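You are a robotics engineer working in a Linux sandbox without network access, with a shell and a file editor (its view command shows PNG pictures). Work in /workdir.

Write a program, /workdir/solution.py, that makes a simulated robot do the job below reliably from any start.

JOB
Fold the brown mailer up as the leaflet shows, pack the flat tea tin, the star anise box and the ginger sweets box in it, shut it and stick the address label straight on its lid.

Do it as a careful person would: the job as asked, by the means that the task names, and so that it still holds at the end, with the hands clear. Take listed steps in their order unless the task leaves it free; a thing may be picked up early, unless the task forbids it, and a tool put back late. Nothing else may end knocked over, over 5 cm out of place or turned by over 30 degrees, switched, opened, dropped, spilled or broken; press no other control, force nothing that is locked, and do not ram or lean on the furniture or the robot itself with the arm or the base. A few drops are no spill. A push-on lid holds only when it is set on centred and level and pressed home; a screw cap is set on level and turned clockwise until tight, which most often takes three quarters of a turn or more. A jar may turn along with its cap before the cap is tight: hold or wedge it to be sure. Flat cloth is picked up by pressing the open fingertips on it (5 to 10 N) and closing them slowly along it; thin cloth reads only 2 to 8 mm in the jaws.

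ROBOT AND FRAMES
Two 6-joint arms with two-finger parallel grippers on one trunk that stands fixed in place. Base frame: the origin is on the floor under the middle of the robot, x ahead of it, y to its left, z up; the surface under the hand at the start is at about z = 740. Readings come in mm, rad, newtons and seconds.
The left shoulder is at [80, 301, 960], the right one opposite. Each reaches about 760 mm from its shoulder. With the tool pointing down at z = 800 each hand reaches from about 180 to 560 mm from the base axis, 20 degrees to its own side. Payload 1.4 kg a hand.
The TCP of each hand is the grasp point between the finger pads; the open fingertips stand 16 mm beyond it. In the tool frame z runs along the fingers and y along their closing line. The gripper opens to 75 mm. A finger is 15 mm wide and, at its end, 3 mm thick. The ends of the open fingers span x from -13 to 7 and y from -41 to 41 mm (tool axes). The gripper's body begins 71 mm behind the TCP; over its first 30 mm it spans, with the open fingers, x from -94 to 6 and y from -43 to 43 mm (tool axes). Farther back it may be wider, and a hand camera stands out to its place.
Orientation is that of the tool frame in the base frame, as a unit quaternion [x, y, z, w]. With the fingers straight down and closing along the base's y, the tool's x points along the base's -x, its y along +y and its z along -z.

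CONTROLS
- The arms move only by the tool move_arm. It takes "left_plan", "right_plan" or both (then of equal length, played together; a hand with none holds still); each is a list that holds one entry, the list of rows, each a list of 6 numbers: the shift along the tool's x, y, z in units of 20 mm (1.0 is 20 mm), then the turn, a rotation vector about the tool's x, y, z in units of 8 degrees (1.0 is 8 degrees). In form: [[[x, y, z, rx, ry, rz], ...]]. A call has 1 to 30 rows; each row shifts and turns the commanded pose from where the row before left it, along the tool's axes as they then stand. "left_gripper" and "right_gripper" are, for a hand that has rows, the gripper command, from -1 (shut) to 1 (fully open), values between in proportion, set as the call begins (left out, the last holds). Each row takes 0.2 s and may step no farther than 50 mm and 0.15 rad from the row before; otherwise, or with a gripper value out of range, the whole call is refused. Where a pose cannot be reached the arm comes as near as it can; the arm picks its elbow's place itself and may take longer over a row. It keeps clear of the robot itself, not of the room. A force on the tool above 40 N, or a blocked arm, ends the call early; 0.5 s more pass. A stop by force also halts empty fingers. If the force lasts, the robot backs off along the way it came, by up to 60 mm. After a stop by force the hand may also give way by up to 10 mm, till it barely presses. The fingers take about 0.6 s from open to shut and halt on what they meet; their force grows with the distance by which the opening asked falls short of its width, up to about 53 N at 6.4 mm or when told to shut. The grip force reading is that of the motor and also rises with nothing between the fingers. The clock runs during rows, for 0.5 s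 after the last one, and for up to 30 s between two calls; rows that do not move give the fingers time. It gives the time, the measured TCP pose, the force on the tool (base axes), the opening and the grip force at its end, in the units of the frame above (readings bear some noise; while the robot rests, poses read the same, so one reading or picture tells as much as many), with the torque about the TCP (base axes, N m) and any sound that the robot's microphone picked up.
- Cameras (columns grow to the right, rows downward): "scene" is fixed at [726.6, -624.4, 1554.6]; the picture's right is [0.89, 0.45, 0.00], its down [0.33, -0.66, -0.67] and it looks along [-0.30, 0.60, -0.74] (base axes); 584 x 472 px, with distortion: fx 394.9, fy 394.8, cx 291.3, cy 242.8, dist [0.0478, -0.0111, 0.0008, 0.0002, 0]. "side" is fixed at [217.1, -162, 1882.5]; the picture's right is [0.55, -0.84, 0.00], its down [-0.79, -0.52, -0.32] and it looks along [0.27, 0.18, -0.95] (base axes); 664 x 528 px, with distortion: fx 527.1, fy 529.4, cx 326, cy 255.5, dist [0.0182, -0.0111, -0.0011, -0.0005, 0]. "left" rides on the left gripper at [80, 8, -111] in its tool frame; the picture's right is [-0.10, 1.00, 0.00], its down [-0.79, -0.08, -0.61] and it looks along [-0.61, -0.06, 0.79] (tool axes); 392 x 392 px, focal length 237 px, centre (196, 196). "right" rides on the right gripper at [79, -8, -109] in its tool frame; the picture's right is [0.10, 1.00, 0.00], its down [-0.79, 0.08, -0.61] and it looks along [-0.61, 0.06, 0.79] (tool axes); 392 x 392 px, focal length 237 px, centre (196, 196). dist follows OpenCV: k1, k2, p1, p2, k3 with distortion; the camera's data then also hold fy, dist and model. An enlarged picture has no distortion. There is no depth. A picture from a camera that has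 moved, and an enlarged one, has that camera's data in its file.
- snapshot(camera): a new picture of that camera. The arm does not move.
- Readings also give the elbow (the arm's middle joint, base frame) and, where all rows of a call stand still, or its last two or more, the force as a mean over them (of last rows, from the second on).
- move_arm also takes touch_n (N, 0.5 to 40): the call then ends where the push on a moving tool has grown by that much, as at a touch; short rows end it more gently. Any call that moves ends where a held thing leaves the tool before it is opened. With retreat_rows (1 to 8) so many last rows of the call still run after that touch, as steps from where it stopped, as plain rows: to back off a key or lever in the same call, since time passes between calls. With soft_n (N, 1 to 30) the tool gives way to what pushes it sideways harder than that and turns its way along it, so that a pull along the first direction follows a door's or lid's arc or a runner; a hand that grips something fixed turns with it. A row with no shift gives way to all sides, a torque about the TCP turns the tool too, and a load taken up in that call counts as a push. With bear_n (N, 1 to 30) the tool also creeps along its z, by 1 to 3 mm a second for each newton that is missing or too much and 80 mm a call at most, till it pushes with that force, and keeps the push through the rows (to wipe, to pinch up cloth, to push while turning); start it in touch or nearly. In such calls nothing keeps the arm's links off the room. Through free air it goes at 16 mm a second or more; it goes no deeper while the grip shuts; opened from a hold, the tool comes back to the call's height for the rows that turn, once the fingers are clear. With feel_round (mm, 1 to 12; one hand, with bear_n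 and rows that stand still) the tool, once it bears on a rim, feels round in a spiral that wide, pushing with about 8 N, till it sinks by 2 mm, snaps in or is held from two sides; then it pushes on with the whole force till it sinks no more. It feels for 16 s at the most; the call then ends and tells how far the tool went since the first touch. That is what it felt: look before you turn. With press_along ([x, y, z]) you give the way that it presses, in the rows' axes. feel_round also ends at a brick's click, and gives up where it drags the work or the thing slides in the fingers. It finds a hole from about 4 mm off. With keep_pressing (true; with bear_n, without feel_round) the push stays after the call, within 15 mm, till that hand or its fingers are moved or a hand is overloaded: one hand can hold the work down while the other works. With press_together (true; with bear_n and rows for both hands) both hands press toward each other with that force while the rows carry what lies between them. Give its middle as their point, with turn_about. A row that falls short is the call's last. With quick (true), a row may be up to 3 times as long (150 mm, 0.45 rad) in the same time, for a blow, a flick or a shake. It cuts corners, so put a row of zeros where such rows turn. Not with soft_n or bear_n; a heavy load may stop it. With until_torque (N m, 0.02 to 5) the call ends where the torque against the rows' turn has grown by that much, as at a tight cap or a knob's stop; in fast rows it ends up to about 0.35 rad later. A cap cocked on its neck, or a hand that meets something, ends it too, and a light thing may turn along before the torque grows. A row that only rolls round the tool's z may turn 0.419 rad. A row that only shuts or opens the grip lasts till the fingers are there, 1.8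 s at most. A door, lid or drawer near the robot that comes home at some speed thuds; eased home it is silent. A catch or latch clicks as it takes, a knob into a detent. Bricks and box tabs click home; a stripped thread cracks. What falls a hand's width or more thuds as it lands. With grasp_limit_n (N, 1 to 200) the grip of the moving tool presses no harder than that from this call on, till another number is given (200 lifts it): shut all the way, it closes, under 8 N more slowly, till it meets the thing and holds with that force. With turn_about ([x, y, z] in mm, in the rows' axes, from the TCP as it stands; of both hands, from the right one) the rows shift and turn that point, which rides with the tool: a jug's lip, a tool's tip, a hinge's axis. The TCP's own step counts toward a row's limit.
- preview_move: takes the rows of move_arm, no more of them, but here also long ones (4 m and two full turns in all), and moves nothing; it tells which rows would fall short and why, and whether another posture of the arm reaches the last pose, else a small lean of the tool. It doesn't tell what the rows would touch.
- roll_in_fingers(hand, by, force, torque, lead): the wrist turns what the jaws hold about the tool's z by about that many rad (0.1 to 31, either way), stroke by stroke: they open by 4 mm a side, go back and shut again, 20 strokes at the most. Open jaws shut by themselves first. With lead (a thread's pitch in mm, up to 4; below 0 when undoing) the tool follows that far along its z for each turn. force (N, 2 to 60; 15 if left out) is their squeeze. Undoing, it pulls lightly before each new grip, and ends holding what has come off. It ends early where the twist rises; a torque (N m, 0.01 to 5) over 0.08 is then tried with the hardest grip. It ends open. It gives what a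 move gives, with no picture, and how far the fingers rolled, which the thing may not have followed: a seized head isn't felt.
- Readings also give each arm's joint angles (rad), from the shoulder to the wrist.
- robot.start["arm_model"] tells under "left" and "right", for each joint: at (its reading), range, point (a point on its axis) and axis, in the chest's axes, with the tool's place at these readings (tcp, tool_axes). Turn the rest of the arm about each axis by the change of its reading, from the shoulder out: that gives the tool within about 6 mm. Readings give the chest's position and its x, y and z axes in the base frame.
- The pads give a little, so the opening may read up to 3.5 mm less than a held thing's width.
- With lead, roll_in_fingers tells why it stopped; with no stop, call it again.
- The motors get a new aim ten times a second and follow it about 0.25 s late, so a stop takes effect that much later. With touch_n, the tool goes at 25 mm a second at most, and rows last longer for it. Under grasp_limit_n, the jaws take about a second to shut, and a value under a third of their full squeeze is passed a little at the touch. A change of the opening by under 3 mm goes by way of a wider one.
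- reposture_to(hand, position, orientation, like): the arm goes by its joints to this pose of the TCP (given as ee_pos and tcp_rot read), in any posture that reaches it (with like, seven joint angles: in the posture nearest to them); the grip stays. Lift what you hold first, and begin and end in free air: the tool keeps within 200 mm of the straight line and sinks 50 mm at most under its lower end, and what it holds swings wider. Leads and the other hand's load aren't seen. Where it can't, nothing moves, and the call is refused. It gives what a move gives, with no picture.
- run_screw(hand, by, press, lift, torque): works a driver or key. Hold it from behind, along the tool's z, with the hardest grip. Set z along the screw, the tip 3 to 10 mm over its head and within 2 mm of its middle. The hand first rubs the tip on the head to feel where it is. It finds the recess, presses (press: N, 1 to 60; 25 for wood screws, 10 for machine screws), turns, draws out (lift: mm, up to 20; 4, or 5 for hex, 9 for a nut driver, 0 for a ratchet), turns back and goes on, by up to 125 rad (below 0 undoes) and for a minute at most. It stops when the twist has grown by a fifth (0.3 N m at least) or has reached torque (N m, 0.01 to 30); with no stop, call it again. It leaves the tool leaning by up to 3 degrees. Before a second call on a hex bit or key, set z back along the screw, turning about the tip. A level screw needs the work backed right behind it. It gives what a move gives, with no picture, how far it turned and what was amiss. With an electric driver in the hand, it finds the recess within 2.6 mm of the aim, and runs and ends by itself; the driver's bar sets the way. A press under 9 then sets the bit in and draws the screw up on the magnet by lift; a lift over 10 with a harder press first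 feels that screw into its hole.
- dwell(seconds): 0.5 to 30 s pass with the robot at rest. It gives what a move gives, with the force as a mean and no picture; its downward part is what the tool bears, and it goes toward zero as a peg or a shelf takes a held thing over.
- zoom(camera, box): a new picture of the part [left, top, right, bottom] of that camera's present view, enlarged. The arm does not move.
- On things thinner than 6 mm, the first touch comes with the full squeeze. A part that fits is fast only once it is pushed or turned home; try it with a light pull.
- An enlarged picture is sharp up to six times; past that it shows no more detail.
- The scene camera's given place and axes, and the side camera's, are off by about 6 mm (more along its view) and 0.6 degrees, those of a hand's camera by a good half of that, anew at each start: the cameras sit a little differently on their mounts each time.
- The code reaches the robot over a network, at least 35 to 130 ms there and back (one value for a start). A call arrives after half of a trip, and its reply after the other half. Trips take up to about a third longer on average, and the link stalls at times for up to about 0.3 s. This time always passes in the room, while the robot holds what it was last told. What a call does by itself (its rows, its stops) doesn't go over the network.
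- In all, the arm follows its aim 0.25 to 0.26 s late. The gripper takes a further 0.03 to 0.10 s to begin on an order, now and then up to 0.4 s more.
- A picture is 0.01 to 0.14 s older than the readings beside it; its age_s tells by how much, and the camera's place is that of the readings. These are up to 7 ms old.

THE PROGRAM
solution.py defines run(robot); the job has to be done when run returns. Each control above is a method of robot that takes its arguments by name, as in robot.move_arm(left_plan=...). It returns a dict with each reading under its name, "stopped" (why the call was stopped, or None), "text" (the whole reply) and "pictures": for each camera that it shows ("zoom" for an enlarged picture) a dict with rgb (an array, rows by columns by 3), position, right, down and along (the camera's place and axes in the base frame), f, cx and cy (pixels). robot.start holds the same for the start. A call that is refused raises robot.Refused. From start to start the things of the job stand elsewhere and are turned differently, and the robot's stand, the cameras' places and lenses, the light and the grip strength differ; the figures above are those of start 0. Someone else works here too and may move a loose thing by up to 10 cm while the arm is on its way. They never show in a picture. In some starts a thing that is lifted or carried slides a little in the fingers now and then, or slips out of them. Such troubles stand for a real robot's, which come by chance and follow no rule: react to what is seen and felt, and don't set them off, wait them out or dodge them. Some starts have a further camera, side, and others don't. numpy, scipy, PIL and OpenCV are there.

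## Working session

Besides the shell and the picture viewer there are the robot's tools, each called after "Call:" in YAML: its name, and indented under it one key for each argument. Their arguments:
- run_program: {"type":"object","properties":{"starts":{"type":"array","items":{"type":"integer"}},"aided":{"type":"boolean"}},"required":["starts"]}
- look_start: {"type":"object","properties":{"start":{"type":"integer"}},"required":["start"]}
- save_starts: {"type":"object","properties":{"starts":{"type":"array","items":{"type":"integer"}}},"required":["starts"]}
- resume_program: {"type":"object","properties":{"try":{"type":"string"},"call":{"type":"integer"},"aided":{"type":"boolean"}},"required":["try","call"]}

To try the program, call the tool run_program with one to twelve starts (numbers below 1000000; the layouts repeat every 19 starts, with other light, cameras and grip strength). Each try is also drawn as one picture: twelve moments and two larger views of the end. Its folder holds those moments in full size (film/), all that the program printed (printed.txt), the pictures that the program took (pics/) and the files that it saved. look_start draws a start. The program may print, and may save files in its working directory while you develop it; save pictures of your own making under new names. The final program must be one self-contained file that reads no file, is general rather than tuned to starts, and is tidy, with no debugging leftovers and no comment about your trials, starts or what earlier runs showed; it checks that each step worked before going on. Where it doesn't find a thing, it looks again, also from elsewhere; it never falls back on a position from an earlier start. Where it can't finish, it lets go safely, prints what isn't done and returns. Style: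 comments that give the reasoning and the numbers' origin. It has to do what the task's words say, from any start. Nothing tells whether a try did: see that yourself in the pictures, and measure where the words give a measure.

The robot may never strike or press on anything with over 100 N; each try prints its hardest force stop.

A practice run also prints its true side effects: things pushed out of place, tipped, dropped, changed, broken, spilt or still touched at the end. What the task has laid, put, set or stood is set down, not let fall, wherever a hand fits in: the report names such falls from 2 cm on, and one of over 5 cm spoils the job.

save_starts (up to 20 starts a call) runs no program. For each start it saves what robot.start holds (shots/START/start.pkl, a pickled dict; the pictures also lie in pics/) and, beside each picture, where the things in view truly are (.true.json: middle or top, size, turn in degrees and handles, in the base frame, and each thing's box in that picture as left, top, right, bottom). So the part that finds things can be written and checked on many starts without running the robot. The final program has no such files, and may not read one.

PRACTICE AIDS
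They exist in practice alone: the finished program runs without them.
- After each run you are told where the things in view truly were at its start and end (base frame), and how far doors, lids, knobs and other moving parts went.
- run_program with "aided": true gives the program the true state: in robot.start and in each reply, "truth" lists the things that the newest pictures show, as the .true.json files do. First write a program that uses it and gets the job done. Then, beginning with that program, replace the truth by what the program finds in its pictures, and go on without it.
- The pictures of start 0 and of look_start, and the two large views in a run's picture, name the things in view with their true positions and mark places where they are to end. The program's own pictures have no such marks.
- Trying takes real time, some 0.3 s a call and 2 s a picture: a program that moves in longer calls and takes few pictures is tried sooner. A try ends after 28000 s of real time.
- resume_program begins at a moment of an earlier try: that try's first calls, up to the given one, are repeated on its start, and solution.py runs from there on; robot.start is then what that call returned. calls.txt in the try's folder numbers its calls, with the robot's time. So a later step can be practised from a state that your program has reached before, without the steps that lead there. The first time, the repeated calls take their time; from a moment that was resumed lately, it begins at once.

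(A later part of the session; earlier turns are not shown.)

```bash
cd /workdir && for s in 61 72; do echo "=== $s"; sed -n '/== raise_walls/,$p' runs/055_start$s/log.txt | cut -c1-190 | head -70; done
```

```text
=== 61
#197 == raise_walls t=498: box 421,90,742 y-85 LBear=-22 Lwing=10
    l hold the front wall cost max 1.6 at 0, mean 1.6
#202 pinch: box 420,90,741 y-85 back=83 front=89 LBear=-9 |l tip -30,-61,38 err 0,-2,2 F 1,-1,2 op 2.2
#205 look grip_f: 434,90,-85 sh 75 front=92
#208 swept: box 419,89,742 y-85 back=93 RBear=41 |r tip 119,35,38 err 4,4,-0 F 1,1,1
#213 look crease: 433,89,-85 sh 75 RBear=19
#216 swept: box 419,90,741 y-85 back=78 RBear=142 |r tip 61,41,38 err 2,-0,1 F 3,-3,4
#222 look crease: 434,90,-85 sh 74 back=77 RBear=83
#225 swept: box 423,92,742 y-84 RFear=147 |r tip 61,-31,28 err 2,4,-0 F 1,1,2
#231 look crease: 437,91,-85 sh 75 RFear=88
#236 look carry: 409,103,-81 sh 71 flap=1 Rwall=13
    r hold the front wall cost max 2.0 at 0, mean 2.0
#242 pinch: box 395,103,742 y-81 Rliner=1 Rwall=12 |r tip 30,-59,36 err 0,0,0 F 1,0,2 op 2.2
#245 look grip_f: 410,103,-82 sh 78 front=90
#249 swept: box 394,103,742 y-81 back=79 LBear=148 |l tip -59,38,38 err 1,-3,2 F -2,-2,4
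#255 look crease: 409,103,-81 sh 74 LBear=87
#258 swept: box 398,102,742 y-82 LFear=154 |l tip -60,-35,30 err -1,-0,1 F -2,5,-3
#264 look crease: 412,103,-82 sh 73 LFear=92
#268 look carry: 410,107,-81 sh 77 Lwall=12
#269 == turn_ears_in t=700: box 395,106,742 y-80
#272 swept: box 395,107,742 y-80 LBear=89 Lliner=6 Lrim=7 Lwall=87 |l tip -90,-13,132 err -1,-2,-0 F -2,4,-2
#277 look crease: 409,106,-80 sh 77 Lwall=40
#280 swept: box 394,106,744 y-80 tilt2 back=91 front=92 Lliner=1 Lrim=1 Lwall=40 lid=10 Rwall=11 |l tip -62,30,196 err 1,0,0 F -1,6,1
#285 look crease: 409,106,-80 sh 78 back=86
#288 roll: box 396,104,742 y-81 LBear=91 Lliner=11 Lrim=13 Lwall=90 Lwing=13 |l tip -97,-2,98 err -3,0,0 F -2,1,1 op 59.4
#289 roll: LBear=92 Lliner=14 Lrim=37 |l tip -82,-2,89 err -0,3,5 F -2,-0,0 op 59.5
#290 roll: LBear=95 Lrim=56 |l tip -75,-2,77 err 4,4,8 F -3,-2,5 op 59.6
#291 roll: LBear=97 Lliner=28 Lrim=64 |l tip -74,-2,64 err 7,5,9 F -1,-3,3 op 59.8
#292 roll: LBear=96 Lliner=53 Lrim=61 |l tip -78,-1,55 err 9,6,9 F -1,-2,4 op 59.8
#293 roll: LBear=92 Lliner=72 Lrim=57 Lwall=89 |l tip -83,-2,51 err 10,4,7 F -1,-2,4 op 59.8
#294 roll: box 396,105,741 y-81 back=77 LBear=90 Lliner=75 Lrim=56 |l tip -73,-11,49 err 3,3,5 F 0,2,1 op 42.4
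#295 roll: LBear=93 Lliner=91 Lrim=52 Lwall=90 |l tip -77,-9,43 err 4,4,6 F -1,-0,7 op 34.3
#296 roll: box 397,105,742 y-81 LBear=92 Lliner=106 Lrim=47 |l tip -81,-8,37 err 4,6,9 F -2,-11,18 op 26.6
#297 roll: LBear=90 Lliner=110 |l tip -82,-5,32 err 6,9,10 F -2,-9,20 op 26.2
#298 roll: back=78 Lliner=111 |l tip -82,-2,28 err 9,11,12 F 1,-6,16 op 26.0
#299 roll: Lliner=112 Lrim=50 |l tip -83,-1,23 err 11,12,13 F 0,-6,19 op 24.6
#302 squeezed: box 389,111,745 y-80 tilt2 back=80 Lrim=51 |l tip -89,-8,31 err 1,-2,1 F 2,1,0 op 23.0
#303 wiped: box 390,108,741 y-80 back=81 Lliner=120 Lrim=56 |l tip -91,-10,19 err 8,15,11 F -1,-1,4 op 12.2
#306 squeezed: box 389,112,746 y-80 tilt2 front=91 Lliner=122 Lrim=57 |l tip -95,-11,29 err -5,-5,-1 F 0,1,0 op 8.6
#307 wiped: box 387,107,742 y-80 Lliner=120 Lrim=60 |l tip -95,-16,17 err 7,18,14 F -1,-11,27 op 8.6
#310 squeezed: box 392,110,745 y-80 tilt1 back=82 Lliner=122 Lrim=58 |l tip -94,-11,29 err -4,-5,-1 F 2,2,1 op 8.6
#311 wiped: box 388,106,742 y-80 Lliner=119 Lrim=61 |l tip -95,-17,16 err 10,22,16 F -1,-12,31 op 9.0
#314 squeezed: box 391,110,745 y-80 tilt1 Lliner=122 Lrim=58 |l tip -95,-12,29 err -4,-6,-1 F 3,2,0 op 8.4
  #315 stopped in row 16 (left hand): the force on the tool passed its limit at 40 N
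#316 wiped: box 390,106,741 y-81 Lliner=119 Lrim=60 |l tip -92,-13,22 err 0,0,-0 F -4,-8,17 op 8.5
#319 squeezed: box 390,110,745 y-80 tilt1 Lliner=122 Lrim=58 |l tip -94,-13,24 err -4,-7,-6 F 1,0,0 op 8.5
#320 wiped: box 388,107,741 y-80 Lliner=119 Lrim=61 |l tip -96,-18,12 err 9,23,13 F -2,-11,34 op 8.6
#323 squeezed: box 391,109,744 y-80 tilt1 Lliner=122 Lrim=58 |l tip -94,-12,23 err -3,-6,-7 F -1,-2,-1 op 8.5
#324 wiped: box 389,107,742 y-80 Lliner=119 Lrim=60 |l tip -96,-18,13 err 9,24,13 F -2,-11,36 op 8.5
#330 look roll_l: 408,108,-80 sh 74 back=81 Lwall=51 Lrim=60 Lliner=45/73
#331 resync: box 393,108,742 y-80 Lrim=35 Lwall=71 |l tip -82,102,198 err 1,-0,-8 F -2,7,-0
#334 swept: box 392,108,744 y-80 tilt2 back=90 front=92 Lwing=4 lid=10 |l tip -63,33,194 err -0,3,-1 F -1,5,-0
#339 look crease: 408,107,-80 sh 69 back=86 Lliner=45/73
#342 roll: box 393,108,741 y-80 back=87 LBear=96 LFear=92 Lliner=101 Lrim=21 Lwall=82 Lwing=10 |l tip -77,7,53 err 17,13,9 F -1,-1,7 op 60.8
#343 roll: LBear=89 LFear=90 Lliner=98 Lrim=39 Lwall=88 |l tip -76,-9,46 err 1,4,2 F -2,-1,-1 op 40.9
#344 roll: Lliner=103 Lrim=45 |l tip -80,-11,38 err 1,3,2 F -3,-2,2 op 34.6
#345 roll: Lliner=113 Lrim=50 |l tip -85,-10,30 err 0,3,2 F 0,-1,3 op 23.2
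#346 roll: Lliner=118 Lrim=52 Lwall=90 |l tip -87,-11,24 err 2,3,2 F -1,-1,3 op 18.5
#347 roll: Lliner=121 Lrim=54 |l tip -89,-10,17 err 2,3,2 F 0,-1,4 op 14.3
#348 roll: Lrim=58 |l tip -92,-8,15 err 2,6,4 F -2,-4,5 op 8.6
#351 squeezed: box 393,110,745 y-80 tilt2 back=86 front=91 Lliner=123 Lrim=56 |l tip -92,-8,28 err -2,-2,-2 F 2,1,1 op 9.2
#352 wiped: box 391,107,742 y-81 Lliner=119 Lrim=61 |l tip -91,-8,18 err 7,17,10 F -2,-7,20 op 9.0
#355 squeezed: box 392,109,744 y-80 tilt1 Lliner=122 Lrim=58 |l tip -92,-8,28 err -1,-2,-2 F -0,0,-0 op 8.6
#356 wiped: box 391,107,742 y-81 Lliner=120 Lrim=60 |l tip -93,-11,18 err 9,22,14 F -3,-14,33 op 8.4
#359 squeezed: box 393,109,744 y-80 tilt1 back=84 Lliner=123 Lrim=56 |l tip -92,-8,28 err -2,-2,-2 F -0,0,-0 op 9.0
  #360 stopped in row 15 (left hand): the force on the tool passed its limit at 43 N
#361 wiped: box 392,107,741 y-81 Lliner=119 Lrim=60 |l tip -91,-7,23 err 0,-0,-0 F -2,-7,16 op 8.4
#364 squeezed: box 391,109,744 y-80 tilt1 Lliner=123 Lrim=57 |l tip -92,-11,24 err -2,-5,-6 F 1,1,-0 op 8.6
#365 wiped: box 388,108,742 y-80 Lliner=119 Lrim=61 |l tip -96,-17,13 err 10,24,14 F -2,-13,34 op 8.6
#368 squeezed: box 389,110,743 y-80 tilt1 back=83 Lliner=123 Lrim=57 |l tip -94,-13,24 err -3,-7,-6 F 2,0,1 op 8.6
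=== 72
#264 == raise_walls t=653: box 410,98,742 y-90 LBear=-24 Lwing=9
    l hold the front wall cost max 1.6 at 0, mean 1.6
#269 pinch: box 412,98,742 y-90 back=83 front=90 LBear=-10 |l tip -28,-56,35 err 2,3,-1 F -0,2,0 op 2.2
#272 look grip_f: 437,87,-91 sh 79 front=93
#275 swept: box 406,97,742 y-91 back=95 front=91 RBear=25 |r tip 117,38,37 err 2,8,-1 F 2,8,-2
#280 look crease: 433,87,-91 sh 79 RBear=8
#283 swept: box 393,106,741 y-87 back=93 front=95 lid=-4 RBear=39 |r tip 68,55,37 err 8,14,-0 F 9,0,3
#289 look crease: 433,87,-91 sh 77 RBear=18
#292 swept: box 410,100,742 y-90 back=76 RBear=137 Rwall=0 |r tip 61,40,37 err 2,-1,1 F 1,-1,3
#298 look crease: 436,89,-91 sh 80 back=76 RBear=82
#301 swept: box 416,102,742 y-89 RFear=150 |r tip 60,-34,29 err 3,2,0 F -1,5,-3
#307 look crease: 440,90,-90 sh 81 RFear=92
#312 look carry: 409,103,-81 sh 79 tilt1 Rwall=12
    r hold the front wall cost max 2.0 at 3, mean 1.9
#318 pinch: box 385,113,742 y-81 Rliner=1 |r tip 32,-58,36 err 1,1,0 F 1,-2,-0 op 2.2
#321 look grip_f: 410,103,-82 sh 79 front=90
#324 swept: box 385,111,742 y-81 LBear=147 |l tip -58,42,37 err 1,1,1 F -0,-4,5
#330 look crease: 410,101,-82 sh 78 LBear=91/87
#333 swept: box 390,111,742 y-82 LFear=151 |l tip -59,-31,28 err 0,4,-1 F -2,2,-2
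#339 look crease: 414,101,-82 sh 79 LFear=90
#343 look carry: 408,107,-81 sh 75 Lwall=11
#344 == turn_ears_in t=893: box 383,117,742 y-80
#347 swept: box 382,117,742 y-80 LBear=89 Lliner=6 Lrim=6 Lwall=88 |l tip -87,-10,132 err 1,1,0 F 1,-3,-0
#352 look crease: 407,106,-81 sh 76 Lwall=41
#355 swept: box 381,117,744 y-80 tilt2 back=91 front=92 Lliner=1 Lrim=1 lid=8 Rwall=8 |l tip -61,33,195 err 2,3,-1 F -2,5,-1
#360 look crease: 406,106,-80 sh 74 back=86
    l roll the liner over cost max 5.7 at 7, mean 1.6
#363 roll: box 381,117,742 y-80 LBear=90 LFear=90 Lliner=12 Lrim=14 Lwall=90 |l tip -97,3,98 err -2,4,-2 F -2,0,0 op 59.5
#364 roll: box 381,116,742 y-80 Lliner=14 Lrim=40 |l tip -81,3,87 err 1,5,2 F -3,-3,0 op 59.5
#365 roll: Lrim=58 |l tip -75,2,76 err 3,6,4 F -2,-1,3 op 59.8
#366 roll: Lliner=12 Lrim=79 |l tip -74,3,62 err 7,7,4 F -2,-2,2 op 59.8
#367 roll: box 382,115,742 y-81 back=85 Lliner=24 Lrim=92 Lwall=88 Lwing=20 |l tip -81,2,52 err 5,7,3 F -4,-3,2 op 60.5
#368 roll: box 385,113,742 y-82 Lliner=47 Lrim=94 Lwall=89 Lwing=36 |l tip -90,-2,48 err 2,2,1 F -5,-3,3 op 60.2
#369 roll: box 387,112,742 y-83 Lrim=91 Lwing=63 |l tip -78,-10,46 err -1,1,-0 F -1,0,2 op 43.4
#370 roll: Lliner=57 Lwing=67 |l tip -81,-8,42 err -1,4,4 F 2,-5,12 op 36.0
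#371 roll: box 387,113,742 y-83 tilt1 Lliner=72 Lrim=90 Lwing=60 |l tip -89,0,38 err -4,12,7 F -2,-6,18 op 36.5
#372 roll: box 390,113,742 y-83 tilt1 front=89 Lliner=77 Lrim=88 Lwing=56 |l tip -90,8,34 err -2,20,11 F -2,-10,24 op 37.0
#373 roll: box 391,113,743 y-84 tilt1 Lliner=82 Lrim=85 Lwing=54 |l tip -92,12,30 err -1,24,12 F -4,-12,23 op 37.4
#374 roll: Lliner=85 Lrim=83 Lwing=52 |l tip -92,16,27 err 0,27,14 F -3,-11,26 op 37.9
#377 squeezed: box 393,113,743 y-83 tilt1 Lrim=77 Lwing=58 |l tip -88,7,36 err 2,13,6 F 3,-0,4 op 36.5
#378 wiped: box 392,114,743 y-83 tilt1 Lliner=93 Lwing=52 |l tip -94,10,27 err 2,30,14 F -3,-8,22 op 37.2
#381 squeezed: box 393,114,743 y-82 tilt1 front=88 Lliner=90 Lrim=74 Lwing=58 |l tip -89,3,34 err 2,10,4 F 2,-0,4 op 36.5
#382 wiped: box 393,115,743 y-83 tilt1 Lliner=98 Lwing=53 |l tip -96,6,24 err 3,31,13 F -2,-9,23 op 36.5
#385 squeezed: box 395,115,743 y-82 tilt1 Lliner=94 Lrim=72 Lwing=60 |l tip -90,3,32 err 0,9,2 F 3,1,3 op 35.3
#386 wiped: box 395,115,743 y-83 tilt2 front=86 Lliner=102 Lwing=53 |l tip -97,4,21 err 3,35,13 F -2,-8,22 op 35.5
#389 squeezed: box 397,115,743 y-82 tilt1 Lliner=97 Lrim=70 Lwing=60 |l tip -91,1,32 err -0,8,2 F 2,0,2 op 34.6
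#390 wiped: box 397,116,743 y-83 tilt2 Lliner=105 Lwall=90 Lwing=53 |l tip -99,5,21 err 3,36,14 F -1,-8,23 op 34.8
#393 squeezed: box 397,116,743 y-82 tilt1 Lliner=101 Lrim=68 Lwing=60 |l tip -92,1,32 err -1,7,2 F 1,1,2 op 33.8
#394 wiped: box 397,116,744 y-83 tilt2 Lliner=107 Lrim=69 Lwing=54 |l tip -99,4,22 err 3,36,14 F -1,-7,23 op 34.1
#397 squeezed: box 397,116,743 y-82 tilt1 Lliner=102 Lrim=67 Lwing=60 |l tip -92,-0,31 err -1,6,1 F 1,-2,3 op 33.4
#398 wiped: box 397,116,744 y-83 tilt2 Lliner=108 Lrim=69 Lwing=52 |l tip -98,4,22 err 3,36,14 F -2,-6,23 op 33.6
#404 look roll_l: 413,108,-81 sh 74 tilt1 back=81 Lwall=52 Lrim=66 Lliner=44/61 Lwing=21
#407 swept: box 384,116,745 y-80 tilt3 back=91 front=92 Lrim=51 Lwall=51 Lwing=28 lid=6 |l tip -61,33,195 err 2,4,-1 F -1,5,0
#412 look crease: 408,106,-81 sh 70 back=87 Lliner=49/63 Lwing=28
#415 roll: box 394,109,741 y-83 LBear=139 LFear=143 Lliner=82 Lrim=36 Lwall=63 |l tip -85,24,70 err 9,40,25 F -3,-1,18 op 60.7
#416 roll: LBear=97 LFear=96 Lliner=53 Lrim=64 Lwall=55 |l tip -73,22,68 err 4,36,24 F -4,-1,16 op 44.2
#417 roll: LBear=91 LFear=90 Lliner=52 Lrim=65 Lwall=54 |l tip -76,25,65 err 6,39,28 F -2,-7,27 op 36.5
  #418 stopped in row 3 (left hand): the force on the tool passed its limit at 48 N
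#419 roll: box 398,111,742 y-83 front=88 LBear=86 LFear=88 Lliner=60 Lrim=57 Lwall=52 |l tip -75,35,72 err 0,-0,-1 F -2,-2,7 op 33.8
  #420 stopped in row 14 (left hand): the force on the tool passed its limit at 40 N
#421 roll: box 403,113,742 y-83 Lliner=67 Lrim=51 Lwall=51 |l tip -70,43,76 err 1,-1,-0 F -1,-3,7 op 19.0
#422 roll: box 402,113,742 y-83 LBear=94 LFear=94 Lliner=76 Lrim=42 Lwall=53 |l tip -67,49,64 err 24,63,48 F -2,-4,34 op 14.4
#423 roll: LBear=102 LFear=102 Lliner=85 Lrim=34 Lwall=55 |l tip -59,52,64 err 34,66,53 F -4,-4,28
#426 squeezed: LBear=112 LFear=113 Lliner=80 Lrim=39 Lwall=56 |l tip -61,39,66 err 29,45,36 F -1,-0,19
  #427 stopped in row 7 (left hand): the force on the tool passed its limit at 41 N
#428 wiped: box 385,118,743 y-80 tilt1 back=85 front=90 LBear=87 LFear=89 Lliner=63 Lrim=45 Lwall=47 |l tip -60,43,66 err -1,-4,-4 F 0,-1,3
#431 squeezed: box 368,121,742 y-76 front=92 LBear=83 LFear=87 Lliner=69 Lrim=55 Lwall=20 |l tip -90,-2,32 err 0,4,2 F 3,4,0 op 3.1
#432 wiped: box 366,120,741 y-76 back=84 Lliner=70 Lwall=19 |l tip -93,-3,21 err 9,31,17 F 1,4,16
#435 squeezed: box 364,120,742 y-76 back=82 LBear=79 LFear=94 Lliner=64 Lrim=51 Lwall=21 |l tip -91,-4,30 err -1,2,-0 F 0,3,-1
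  #436 left hand out of reach, approached as far as the arm can: row 16 (row 16: the arm would meet the robot's body; short by 3.0 mm and 0.017 rad)
```

```bash
cd /workdir && for s in 73 74; do echo "=== $s"; sed -n '/== turn_ears_in/,$p' runs/055_start$s/log.txt | cut -c1-170 | head -24; done; for s in 63 65; do echo "=== $s"; sed -n '/== turn_ears_in/,/== fold_left/p' runs/055_start$s/log.txt | cut -c1-170 | head -26; done
```

```text
=== 73
#317 == turn_ears_in t=815: box 401,109,742 y-81
#320 swept: LBear=88 Lliner=6 Lrim=7 Lwall=87 |l tip -89,-11,130 err 1,1,-2 F -3,3,-1
#325 look crease: 410,106,-81 sh 75 Lwall=41
#328 swept: box 401,109,744 y-81 tilt3 back=91 front=92 Lliner=1 Lrim=1 lid=8 Rwall=10 |l tip -60,34,195 err 2,2,-1 F -1,5,-0
#333 look crease: 410,106,-80 sh 77 back=86
#336 roll: box 403,106,742 y-81 LBear=90 Lliner=11 Lrim=13 Lwall=90 |l tip -97,-8,96 err -2,3,-3 F -3,0,2 op 59.8
#337 roll: LBear=91 Lliner=14 Lrim=39 |l tip -81,-9,86 err 1,5,1 F -3,-0,-1 op 59.8
#338 roll: LBear=93 Lrim=59 |l tip -75,-9,74 err 4,6,3 F -2,0,-1 op 59.8
#339 roll: LBear=94 Lliner=27 Lrim=67 |l tip -74,-9,61 err 7,7,5 F -2,-1,5 op 59.8
#340 roll: Lliner=45 Lrim=71 |l tip -78,-9,51 err 9,7,4 F -0,-2,3 op 59.8
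#341 roll: LBear=89 Lliner=61 Lwall=88 |l tip -84,-9,48 err 10,6,2 F 0,-0,4 op 59.8
#342 roll: box 403,107,741 y-81 back=80 LBear=90 |l tip -73,-10,46 err 4,3,0 F -4,-1,2 op 42.8
#343 roll: LBear=93 Lliner=79 Lrim=69 Lwall=90 |l tip -78,-9,39 err 3,4,1 F 1,-1,6 op 31.9
#344 roll: LBear=90 Lliner=90 |l tip -82,-9,31 err 4,4,1 F 0,-0,4 op 25.4
#345 roll: back=82 Lliner=103 |l tip -85,-9,24 err 3,4,1 F -1,0,6 op 16.4
#346 roll: Lliner=107 |l tip -87,-8,19 err 4,5,2 F 2,-0,4 op 13.6
#347 roll: Lliner=111 |l tip -90,-8,16 err 4,5,4 F -1,-6,19 op 9.0
#350 squeezed: box 402,109,744 y-81 tilt1 front=91 Lliner=114 Lrim=65 |l tip -90,-9,27 err 0,-3,-3 F 2,3,-4 op 9.0
#351 wiped: box 401,107,742 y-81 front=90 |l tip -90,-10,19 err 7,13,8 F -2,-6,23 op 9.0
#354 squeezed: box 401,109,744 y-81 tilt1 front=91 Lliner=117 Lrim=63 |l tip -91,-9,27 err -0,-3,-3 F -0,-1,-2 op 8.7
#355 wiped: box 401,108,742 y-81 front=90 Lliner=116 Lrim=64 |l tip -91,-10,18 err 10,20,11 F -0,-7,23 op 9.0
#358 squeezed: box 401,109,744 y-81 tilt2 front=91 Lliner=119 Lrim=61 |l tip -91,-10,27 err -1,-4,-3 F -0,-2,-2 op 8.4
#359 wiped: box 400,107,742 y-81 |l tip -92,-13,16 err 11,23,12 F -2,-10,31 op 8.4
#362 squeezed: box 401,109,744 y-81 tilt1 |l tip -91,-10,26 err -0,-4,-4 F 2,1,-0 op 8.4
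=== 74
#304 == turn_ears_in t=781: box 409,104,742 y-80 tilt1
#307 swept: box 408,104,743 y-80 tilt1 LBear=88 Lliner=6 Lrim=7 Lwall=86 |l tip -94,-12,130 err -2,-0,-2 F -2,3,-2
#312 look crease: 410,107,-80 sh 73 tilt1 Lwall=40
#315 swept: box 406,102,744 y-80 tilt2 back=92 front=92 Lliner=1 Lrim=1 lid=8 |l tip -62,32,196 err 0,1,-0 F -2,5,-0
#320 look crease: 408,107,-80 sh 71 back=87
#323 roll: box 410,100,742 y-81 LBear=91 Lliner=9 Lrim=11 Lwall=90 Lwing=46 |l tip -99,-9,96 err -5,3,-3 F -2,0,-1 op 59.8
#324 roll: LBear=94 Lliner=14 Lrim=36 |l tip -82,-9,87 err -0,5,2 F -4,-1,3 op 59.8
#325 roll: LBear=97 Lrim=56 |l tip -75,-9,76 err 3,6,5 F -1,1,3 op 59.8
#326 roll: Lliner=38 Lrim=57 |l tip -74,-9,62 err 6,6,6 F -2,-3,3 op 59.8
#327 roll: box 409,100,742 y-81 LBear=94 Lliner=74 Lrim=43 |l tip -77,-9,53 err 10,7,5 F -1,-2,3 op 59.8
#328 roll: back=64 LBear=89 Lliner=87 Lrim=39 Lwall=88 |l tip -79,-6,51 err 14,9,5 F -0,-2,5 op 60.2
#329 roll: box 409,101,742 y-81 Lliner=94 Lrim=35 |l tip -72,-7,49 err 5,5,3 F -1,2,5 op 43.8
#330 roll: box 409,101,742 y-80 LBear=91 Lliner=103 Lrim=29 Lwall=90 |l tip -75,-6,46 err 6,7,8 F -0,-7,24 op 39.4
#331 roll: box 410,101,742 y-80 LBear=92 Lliner=106 Lrim=27 |l tip -76,-7,41 err 10,6,11 F -2,-12,33 op 39.4
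  #332 stopped in row 2 (left hand): the force on the tool passed its limit at 45 N
#333 roll: box 411,100,742 y-80 LBear=91 Lliner=107 |l tip -72,-3,45 err -0,0,0 F -6,-8,15 op 39.7
  #334 stopped in row 6 (left hand): the force on the tool passed its limit at 46 N
#335 roll: box 413,100,741 y-80 front=89 LBear=89 Lliner=108 Lrim=26 |l tip -72,-0,43 err -0,0,-0 F -5,-9,16 op 40.0
  #336 stopped in row 6 (left hand): the force on the tool passed its limit at 42 N
#337 roll: box 415,100,741 y-81 |l tip -72,3,42 err -0,0,0 F -5,-7,14 op 40.3
  #338 stopped in row 2 (left hand): the force on the tool passed its limit at 50 N
#341 squeezed: box 416,100,742 y-81 |l tip -73,4,39 err 17,10,9 F 1,-10,24 op 41.6
  #342 stopped in row 7 (left hand): the force on the tool passed its limit at 41 N
#343 wiped: box 419,99,742 y-81 back=65 front=88 Lliner=107 |l tip -69,8,40 err 0,-0,-0 F -4,-6,17 op 42.9
=== 63
#322 == turn_ears_in t=778: box 399,83,742 y-80
#325 swept: LBear=89 LFear=89 Lliner=5 Lrim=6 Lwall=87 |l tip -91,-11,128 err 0,0,-3 F -1,1,1
#330 look crease: 408,107,-80 sh 71 Lwall=40
#333 swept: box 399,83,744 y-80 tilt3 back=92 front=92 Lliner=1 Lrim=1 lid=8 |l tip -62,30,193 err 1,0,-2 F -3,7,-2
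#338 look crease: 407,108,-80 sh 71 back=86
#341 roll: box 399,82,742 y-80 LBear=90 LFear=90 Lliner=12 Lrim=14 Lwall=90 |l tip -98,-10,93 err -3,2,-5 F -3,2,-2 op 60.0
#342 roll: Lliner=13 Lrim=41 |l tip -84,-10,84 err -2,4,-1 F -3,-1,2 op 60.1
#343 roll: Lrim=65 |l tip -77,-10,71 err 2,5,-0 F -2,0,-3 op 60.1
#344 roll: Lliner=11 Lrim=86 |l tip -77,-10,58 err 4,5,2 F -3,-1,2 op 60.1
#345 roll: Lliner=18 Lrim=95 |l tip -79,-9,51 err 7,7,4 F 1,-1,5 op 60.3
#346 roll: Lliner=31 Lrim=98 |l tip -83,-9,46 err 10,6,1 F -2,-3,2 op 60.3
#347 roll: |l tip -73,-10,46 err 4,3,-0 F -2,-1,2 op 42.9
#348 roll: Lliner=47 Lrim=99 |l tip -79,-9,38 err 2,4,0 F -2,-2,5 op 31.8
#349 roll: Lliner=61 |l tip -83,-9,32 err 2,4,2 F 1,-0,6 op 23.8
#350 roll: Lliner=65 Lrim=97 |l tip -84,-8,28 err 4,5,5 F -2,-10,26 op 23.1
#351 roll: box 400,82,742 y-80 Lliner=64 Lrim=98 |l tip -86,-9,23 err 5,4,6 F -3,-12,32 op 23.6
  #352 stopped in row 2 (left hand): the force on the tool passed its limit at 41 N
#353 roll: Lwall=89 |l tip -83,-5,24 err 0,0,0 F -5,-7,15 op 24.0
#356 squeezed: box 400,84,742 y-80 Lliner=73 Lrim=91 |l tip -86,-4,27 err 4,2,-3 F 3,2,1 op 22.1
#357 wiped: Lliner=75 Lrim=90 |l tip -88,-7,19 err 10,16,8 F -1,-6,25 op 22.3
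#360 squeezed: box 396,87,743 y-80 tilt1 Lliner=91 Lrim=78 |l tip -90,-9,26 err 1,-2,-4 F 0,0,1 op 18.1
#361 wiped: box 396,84,742 y-80 Lliner=97 Lrim=74 |l tip -90,-10,15 err 10,20,8 F -0,-5,25 op 17.2
  #362 stopped in row 2 (left hand): the held thing left the tool; the commanded pose is now the measured one
#365 squeezed: box 398,83,742 y-80 Lliner=110 Lrim=70 |l tip -91,-6,30 err -1,-0,-0 F 4,3,1 op 8.8
  #366 heard: click, click
#366 wiped: Lliner=100 Lrim=80 Lwall=90 |l tip -94,-10,20 err 9,26,16 F -2,-10,35 op 9.0
=== 65
#308 == turn_ears_in t=774: box 400,106,742 y-81
#311 swept: box 399,106,742 y-81 LBear=89 Lliner=6 Lrim=6 Lwall=87 |l tip -90,-11,132 err -0,0,0 F -2,4,-0
#316 look crease: 409,105,-80 sh 70 Lwall=40
#319 swept: box 398,105,744 y-81 tilt2 back=92 front=92 Lliner=1 Lrim=1 Lwall=40 lid=9 Rwall=11 |l tip -62,33,197 err -0,3,1 F -1,8,-1
#324 look crease: 407,106,-80 sh 69 back=86
#327 roll: box 400,104,742 y-81 LBear=90 Lliner=10 Lrim=12 Lwall=90 Lwing=11 |l tip -99,-8,98 err -4,4,-0 F -3,2,1 op 60.0
#328 roll: Lliner=14 Lrim=34 |l tip -82,-8,89 err -0,6,5 F -2,-1,4 op 60.0
#329 roll: Lrim=52 |l tip -75,-7,79 err 4,7,8 F -1,-3,3 op 60.2
#330 roll: Lliner=25 Lrim=62 |l tip -74,-7,66 err 6,9,10 F 0,-3,3 op 60.2
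#331 roll: box 398,105,742 y-81 Lliner=46 Lrim=64 |l tip -79,-8,55 err 8,8,8 F -1,-1,2 op 60.2
#332 roll: LBear=89 Lliner=60 Lrim=70 Lwall=87 |l tip -87,-8,50 err 6,7,5 F -1,-2,3 op 60.2
#333 roll: Lwall=88 |l tip -74,-10,49 err 2,3,3 F -3,-3,1 op 42.8
#334 roll: Lliner=67 Lrim=80 Lwall=89 |l tip -80,-9,42 err 1,4,4 F 1,1,4 op 31.0
#335 roll: Lliner=71 Lrim=89 |l tip -83,-8,33 err 2,4,4 F 0,-0,1 op 24.2
#336 roll: back=84 Lliner=79 Lrim=86 |l tip -86,-8,29 err 3,5,6 F -3,-10,23 op 20.0
#337 roll: |l tip -86,-8,24 err 4,5,7 F -1,-10,27 op 20.5
#338 roll: box 399,105,742 y-81 Lliner=80 |l tip -87,-8,21 err 7,5,9 F -1,-11,32 op 20.8
#341 squeezed: box 397,109,744 y-80 tilt1 Lliner=91 Lrim=78 |l tip -89,-6,30 err 2,-0,0 F 3,3,-2 op 17.5
#342 wiped: box 398,107,742 y-80 |l tip -89,-6,22 err 9,17,11 F -0,-3,17 op 17.8
  #344 stopped in row 1 (left hand): the held thing left the tool; the commanded pose is now the measured one
#346 squeezed: box 397,109,743 y-80 tilt1 Lliner=110 Lrim=70 |l tip -93,-6,29 err -2,-0,-1 F 2,4,-0 op 8.8
#347 wiped: box 396,108,742 y-80 LBear=90 Lliner=109 Lrim=72 Lwall=90 |l tip -95,-10,20 err 5,20,13 F -2,-8,31 op 8.8
#350 squeezed: box 397,108,742 y-80 Lliner=105 Lrim=76 |l tip -93,-7,29 err -2,-1,-1 F 3,3,-1 op 8.8
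  #351 heard: click, click
#351 wiped: box 397,107,742 y-80 Lliner=100 Lrim=80 |l tip -95,-11,20 err 8,24,15 F -2,-7,33 op 9.0
#353 == fold_left t=866: box 397,108,742 y-80 Lrim=79
```

```bash
cd /workdir && cat lib.py st.py dry2.py wp.sh dry.py; for d in runs/054_* runs/055_*; do echo "$d: $(grep -E 'swept.* back=1[2-9][0-9]' $d/log.txt | sed -E 's/.*(back=[0-9]+).*(lid=-?[0-9]+).*(err [-0-9,]+ F [-0-9,]+).*/\1 \2 \3/' | cut -c1-100| tr '\n' ';')"; done
```

```text
import glob
exec(''.join(open(f).read() for f in sorted(glob.glob('/workdir/src/[0-8]*.py'))+['/workdir/exp/dev.py']))
def state_at(run,c):
    r,s=run.split(':'); run=glob.glob(f'/workdir/runs/{int(r):03d}_start{s}')[0]
    t=[float(l.split()[1]) for l in open(run+'/calls.txt') if l.split()[0]==str(c)][0]
    fs=[f for f in glob.glob('/workdir/state/*.pkl') if abs(float(os.path.basename(f).split('_')[0])-t)<0.45 and pickle.load(open(f,'rb'))[0]==int(c)]
    return thaw(pickle.load(open(max(fs,key=os.path.getmtime),'rb'))[1])
def picture(f):
    import json
    d=json.load(open(f[:-4]+'.json')); d['rgb']=cv2.imread(f)[...,::-1]; return d
def rig_at(run,c):
    global RIG
    s=state_at(run,c); K=type('K',(Aided,Job),{}); r=K.__new__(K); r.__dict__.update(s); RIG=r; return r
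def pics_of(run):
    r,s=run.split(':'); d=glob.glob(f'/workdir/runs/{int(r):03d}_start{s}')[0]
    C=[int(l.split()[0]) for l in open(d+'/calls.txt') if l.split()[-1] in('snapshot','zoom')]
    F=[f for f in sorted(glob.glob(d+'/pics/*.png')) if '/000_' not in f]; return dict(zip(C[::-1],F[::-1]))
class Pic:
    def __init__(s,f): s.f=f
    def snapshot(s,camera): return {'pictures':{camera:picture(s.f)}}
"""st.py RUN side calls... : aim vs reading from saved states"""
import sys
exec(open('lib.py').read())
run=glob.glob(f'runs/{int(sys.argv[1].split(":")[0]):03d}_*'+('t'+sys.argv[1].split(":")[1] if ':' in sys.argv[1] else ''))[0]; side=sys.argv[2]
for c in sys.argv[3:]:
    t=[float(l.split()[1]) for l in open(run+'/calls.txt') if l.split()[0]==c][0]
    fs=[f for f in glob.glob('state/*.pkl') if abs(float(os.path.basename(f).split('_')[0])-t)<0.45 and pickle.load(open(f,'rb'))[0]==int(c)]
    n,st=pickle.load(open(max(fs,key=os.path.getmtime),'rb')); st=thaw(st); a=st['arms'][side]; B=inverse(st['place'])
    print(c,'tip',apply(B@a.pose,TIP),'goal',apply(B@a.goal,TIP),'q',np.degrees(joints_for(side,a.aim)[0]),'dq',np.degrees(joints_for(side,a.read)[0]-joints_for(side,a.aim)[0]),a.force)
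"""dry2.py layouts... : whole pipeline on ideal kinematics"""
import sys,json
from tr import truth as tt
exec(open('solution.py').read()); DRY=True
if os.environ.get('WP'): WORK_PLACE=level_pose(*eval(os.environ['WP']))
exec(open('lib.py').read().split('\n',2)[2])
src=open('dry.py').read(); exec(src[src.index('class Mock'):src.index('t0=time')])
LEAF={0:(700,-219,-84),1:(593,-330,-110),2:(714,-268,-85),3:(579,-457,-72),4:(649,-294,-83),5:(602,-430,-89),6:(670,-439,-101),7:(720,-267,-96),8:(709,-424,-96),9:(769,-390,-91),10:(700,-300,-90),11:(662,-321,-88),12:(652,-221,-87),13:(599,-290,-109),14:(694,-366,-104),15:(662,-330,-90),16:(673,-579,-78),17:(633,-380,-98),18:(706,-161,-91)}
class D(J):
    def spot_good(s,name,near,reach):
        if reach==54: s.things[name]=near
        return True
    def holds(s,name): return True
    def on_table(s,p): return (p[...,0]>270)&(p[...,1]<680)
    def spot_feeder(s): near=s.things['feeder']@LABEL_ON_FEEDER; s.aim_camera('right',near[:3,3],near[:3,3]+215*Z+95*unit((ARM_BASE['right']-near[:3,3])*(1,1,0))); return True
    def label_offset(s,e): s.aim_camera('left',e[:3,3],e[:3,3]+(-10,60,230)); print('    cam',fmt(s.arms['left'].camera()[:3,3]-e[:3,3])); return np.eye(4)
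    def draw_near(s,name): a=s.things[name]; J.draw_near(s,name); print('    drew',name[:4],fmt(a[:2,3]),'->',fmt(s.things[name][:2,3]))
    def transfer(s,name,*a): J.transfer(s,name,*a); print('    moved',name[:4],fmt(s.things[name][:2,3])) if a[1]==50 else 0
    def drag(s,g): print('    drag',fmt(g[:2,3]),int(heading(g[:3,0]))); J.drag(s,g)
for i in map(int,sys.argv[3:]):
    st0=pickle.load(open(f'shots/{i}/start.pkl','rb')); T=tt(i)
    m=Mock.__new__(Mock); m.t=0; m.n=0; m.truth=[]; m.start=st0; m.op={h:75 for h in SIDES}
    RIG=rig=D(m); CAL=[('52:39',85),('52:41',168),('52:45',163),('52:47',170),('52:50',155),('52:56',221),('52:49',133)]; cal=state_at(*CAL[i%7])['arms']; [setattr(rig.arms[h],'terms',cal[h].terms) for h in SIDES]; m.T={h:rig.arms[h].aim for h in SIDES}; m.last=st0; m.hook=lambda:0
    lp=lambda n:level_pose(*T[n]['centre'][:2],740,T[n]['yaw'])
    rig.place=lp('brown mailer') if sys.argv[1]=='lay_out' else WORK_PLACE; rig.angles=dict.fromkeys(list(PANELS)[1:],0.)
    rig.things={**{n:lp(n) if sys.argv[1]=='lay_out' else level_pose(330+110*k,480,740,110) for k,n in enumerate(GOODS)},'feeder':lp('address label'),'leaflet':level_pose(*LEAF[i][:2],740,LEAF[i][2])}
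    if sys.argv[1]=='stick_label': rig.angles=dict.fromkeys(rig.angles,90.)
    if sys.argv[1] in('shut','pack_goods'): rig.locked={'left wall':90.}; rig.angles={n:0. if n.split()[-1] in('lid','flap','wing') else 90. for n in rig.angles}
    QUIET.update(['under','path','lag','pry']); 
    if os.environ.get('V'): QUIET.remove('path')
    print('== layout',i,fmt(rig.place[:2,3]),T['brown mailer']['yaw']); t0=time.time()
    try:
        rig.park('right','left')
        for s in STEPS[STEPS.index(sys.argv[1]):STEPS.index(sys.argv[2])+1]: getattr(rig,s)()
    except Trouble as e: print('    TROUBLE',e,[f.name for f in traceback.extract_tb(e.__traceback__)][1:])
    print('    %d calls %.0f s cpu %.0f'%(m.n,m.t,time.time()-t0))
#!/bin/sh
# wp.sh FIRST LAST "layouts" places...
a=$1; b=$2; L=$3; shift 3
for wp in "$@"; do (OMP_NUM_THREADS=1 WP=$wp python3 dry2.py $a $b $L 2>&1 | grep 'cost\|TROU\|Error\|!!\|layout' | sed -E 's/cost max//; s/, mean.*//; s/^ +//; s/the //; s/== layout ([0-9]+).*/L\1/' | grep -v ' [12]\.[0-9] at' | tr '\n' ';' | sed "s/^/$wp: /"; echo) > /tmp/o_$wp & done; wait; cat /tmp/o_*; rm /tmp/o_*
"""dry.py RUN[:START] CALL : run solution.py against ideal kinematics from a saved state"""
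import sys,re
exec(open('solution.py').read()); DRY=True
t=[float(l.split()[1]) for l in open(glob.glob(f'runs/{int(sys.argv[1].split(":")[0]):03d}_*'+('t'+sys.argv[1].split(":")[1] if ':' in sys.argv[1] else ''))[0]+'/calls.txt') if l.split()[0]==sys.argv[2]][0]
fs=[f for f in glob.glob('state/*.pkl') if abs(float(os.path.basename(f).split('_')[0])-t)<0.45 and pickle.load(open(f,'rb'))[0]==int(sys.argv[2])]
n,st=pickle.load(open(max(fs,key=os.path.getmtime),'rb')); st=thaw(st)
class Mock:
    class Refused(Exception): pass
    def __init__(s):
        s.T={h:st['arms'][h].read for h in SIDES}; s.op={h:st['arms'][h].opening for h in SIDES}; s.t=t; s.n=n
        s.truth=st['last_reply'].get('truth',[]); s.start=s.reply(); s.T={h:st['arms'][h].aim for h in SIDES}
    def reply(s):
        r={'time':s.t,'text':'time click click','stopped':None,'truth':s.truth,'pictures':{}}
        for h in SIDES: r.update({h+'_ee_pos':s.T[h][:3,3],h+'_tcp_rot':Rotation.from_matrix(s.T[h][:3,:3]).as_quat(),h+'_opening':s.op[h],h+'_force':[0,0,0]})
        return r
    def move_arm(s,**k):
        s.n+=1; w={}
        for i in range(len((k.get('left_plan') or k['right_plan'])[0])):
            for h in SIDES:
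                if h+'_plan' in k:
                    r=np.array(k[h+'_plan'][0][i]); assert np.linalg.norm(r[:3])<2.5 and np.linalg.norm(r[3:])<1.074,r
                    s.T[h]=s.T[h]@twist(np.r_[r[:3]*20,np.radians(r[3:]*8)])
                    if h+'_gripper' in k: s.op[h]=round((k[h+'_gripper']+1)*37.5,1)
                    v=joints_for(h,s.T[h])[1]
                    if v<0: w[h+' room']=min(w.get(h+' room',0),round(v,1))
            s.t+=.2
        if w: print(f'  !! #{s.n}',{a:float(b) for a,b in w.items()})
        s.t+=.6; return s.reply()
    def reposture_to(s,**k): s.n+=1; return s.reply()
    def dwell(s,seconds): s.n+=1; s.t+=seconds; return s.reply()
    def zoom(s,**k): s.n+=1; return {}
t0=time.time(); m=Mock(); run(m); print('dry ok: %d calls, %.0f s, cpu %.0f'%(m.n-n,m.t-t,time.time()-t0))
runs/054_start38: 
runs/054_start40: 
runs/054_start41: 
runs/054_start42: 
runs/054_start43: 
runs/054_start47: 
runs/054_start50: 
runs/054_start56: 
runs/055_start58: 
runs/055_start61: 
runs/055_start63: 
runs/055_start64: 
runs/055_start65: 
runs/055_start67: 
runs/055_start68: 
runs/055_start70: 
runs/055_start71: 
runs/055_start72: 
runs/055_start73: 
runs/055_start74: 
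```

```bash
cd /workdir && ls runs/054_start38 | head; sed -n '/== lay_out/,/== raise_walls/p' runs/055_start61/log.txt | cut -c1-190 | tail -12; ls state | wc -l
```

```text
calls.txt
film
film.png
log.txt
pics
printed.txt
solution.py
#141 swept: box 395,88,788 y-82 tilt51 back=9 front=50 Lwing=28 lid=4 |l tip -118,69,221 err -2,-1,-2 F -4,8,-3
#147 look start_: 432,91,-82 sh 83 tilt15 front=15
    l fold the flap cost max 2.6 at 0, mean 1.7
#155 swept: box 419,89,741 y-84 back=107 front=21 Lwing=14 lid=8 Rwall=0 |l tip -63,-6,187 err -0,-2,1 F 2,-5,1
#160 look crease: 434,89,-84 sh 81 back=46
#166 swept: box 420,89,741 y-84 front=104 |l tip -66,-45,66 err -2,-9,-2 F -3,-4,1
#171 look crease: 435,89,-84 sh 81 front=50
#177 swept: box 422,90,741 y-85 back=45 front=141 LFear=-5 RFear=-6 |l tip 4,-14,38 err 7,7,15 F -1,-10,16
#183 look crease: 437,90,-85 sh 85 front=83
#190 swept: LBear=-8 LFear=-1 Lwing=7 lid=18 RBear=-9 |l tip -60,-12,50 err 10,4,17 F -4,4,10
#196 look crease: 436,90,-85 sh 76 front=79 back=85 lid=7 RBear=-9 LBear=-9
#197 == raise_walls t=498: box 421,90,742 y-85 LBear=-22 Lwing=10
11665
```

```bash
cd /workdir && cat > /tmp/b.py <<'E'
import glob,pickle,sys,re
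for d in sorted(glob.glob('runs/05[45]_*')):
    L=open(d+'/log.txt').read(); tag=L.split('\n')[0].split()[1]; out=[]
    for f in sorted(glob.glob(f'looks/{tag}_*_look.pkl')):
        k=pickle.load(open(f,'rb'))
        if k['angles']['back']>60 and k['angles']['left wall']<60:
            out.append(('%.1f'%k['angles']['back'] if 'back' in k['fresh'] else '~%.0f'%k['angles']['back'])+('*' if 'back' in k['expected'] else '')+('/l%.0f'%k['angles']['lid'] if 'back' in k['expected'] else ''))
    m=re.findall(r'roll:.*?Lrim=(\d+)',L)[:7]
    print(d[5:],' '.join(out[:14]),'| rim',max(map(int,m)) if m else '', re.findall(r'offset.*',L)[-1:])
E
python3 /tmp/b.py
```

```text
054_start38 85.0*/l1 82.5 84.6 74.2 74.7 75.0 74.5 75.5 75.8 75.8 75.8 85.6*/l1 | rim 99 ['offset -2,-5 -0.6']
054_start40 84.8*/l1 81.7 70.5 71.3 71.8 72.7 73.9 74.3 74.6 74.6 85.2*/l1 | rim 98 ['offset -4,-2 -0.5']
054_start41 85.3*/l3 82.6 73.4 73.9 74.4 74.2 75.3 75.6 75.8 75.8 86.0*/l3 | rim 99 ['offset 7,-6 0.1']
054_start42  | rim  ['offset -11,10 0.2']
054_start43 84.6*/l2 81.9 84.2 75.5 75.6 75.6 74.7 75.2 75.6 75.5 75.5 85.2*/l2 85.2*/l2 85.2*/l2 | rim  ['offset 1,-5 0.2']
054_start47 85.6*/l3 82.8 85.2 75.7 76.0 76.0 75.3 75.2 75.6 75.8 75.8 85.8*/l3 | rim 99 ['offset 13,-2 -0.8']
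054_start50 84.7*/l1 82.1 84.0 75.0 75.3 75.3 74.4 75.7 75.9 76.0 76.0 84.6*/l1 | rim 88 ['offset -9,-1 0.1']
054_start56 85.4*/l3 83.2 83.4 76.3 76.5 76.4 75.9 78.2 78.1 77.7 77.5 86.1*/l3 | rim 89 ['offset 3,-6 0.2']
055_start58 85.1*/l3 82.0 84.4 76.6 76.7 76.4 76.1 76.3 76.5 76.3 76.3 85.2*/l3 | rim 99 ['offset -5,-18 -0.1']
055_start61 85.9*/l5 83.1 85.8 77.2 77.2 77.0 76.5 78.3 78.3 77.9 77.9 86.1*/l5 81.5 85.8*/l5 | rim 64 ['offset 15,0 -0.1']
055_start63 86.1*/l3 83.6 86.1 76.8 76.9 76.9 76.5 78.0 78.0 78.0 78.0 86.1*/l3 | rim 99 ['offset 8,25 -0.1']
055_start64 85.5*/l1 82.7 84.8 76.0 76.3 76.1 75.5 76.0 76.2 76.2 76.2 76.3 | rim  ['offset 2,5 -0.1']
055_start65 85.4*/l4 83.7 85.0 76.3 76.5 76.4 75.9 77.8 77.8 77.4 77.4 86.2*/l4 | rim 80 ['offset 11,0 0.2']
055_start67  | rim  ['offset -2,-6 -0.1']
055_start68  | rim  ['offset 2,4 -0.0']
055_start70 85.0*/l1 81.7 84.9 75.9 76.2 76.0 75.3 75.5 75.8 76.0 76.0 85.6*/l1 | rim 98 ['offset -1,1 0.0']
055_start71 85.0*/l2 82.9 84.8 76.3 76.4 76.3 75.3 76.2 76.5 76.3 76.3 85.7*/l2 | rim 96 ['offset 3,-3 -0.1']
055_start72 85.5*/l1 83.0 85.3 85.1 76.2 76.4 76.4 75.6 74.9 75.4 75.6 75.6 86.3*/l1 81.9 | rim 94 ['offset 25,-11 -0.6']
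055_start73 85.8*/l1 83.1 85.7 75.5 75.8 75.9 75.3 70.4 71.2 72.3 72.3 86.6*/l2 81.9 86.5*/l1 | rim 71 ['offset 9,-2 0.1']
055_start74 85.8*/l4 83.3 84.9 76.2 76.4 76.3 75.8 79.1 78.9 78.2 78.2 86.6*/l4 67.1 85.6*/l4 | rim 57 ['offset 1,4 -0.2']
```

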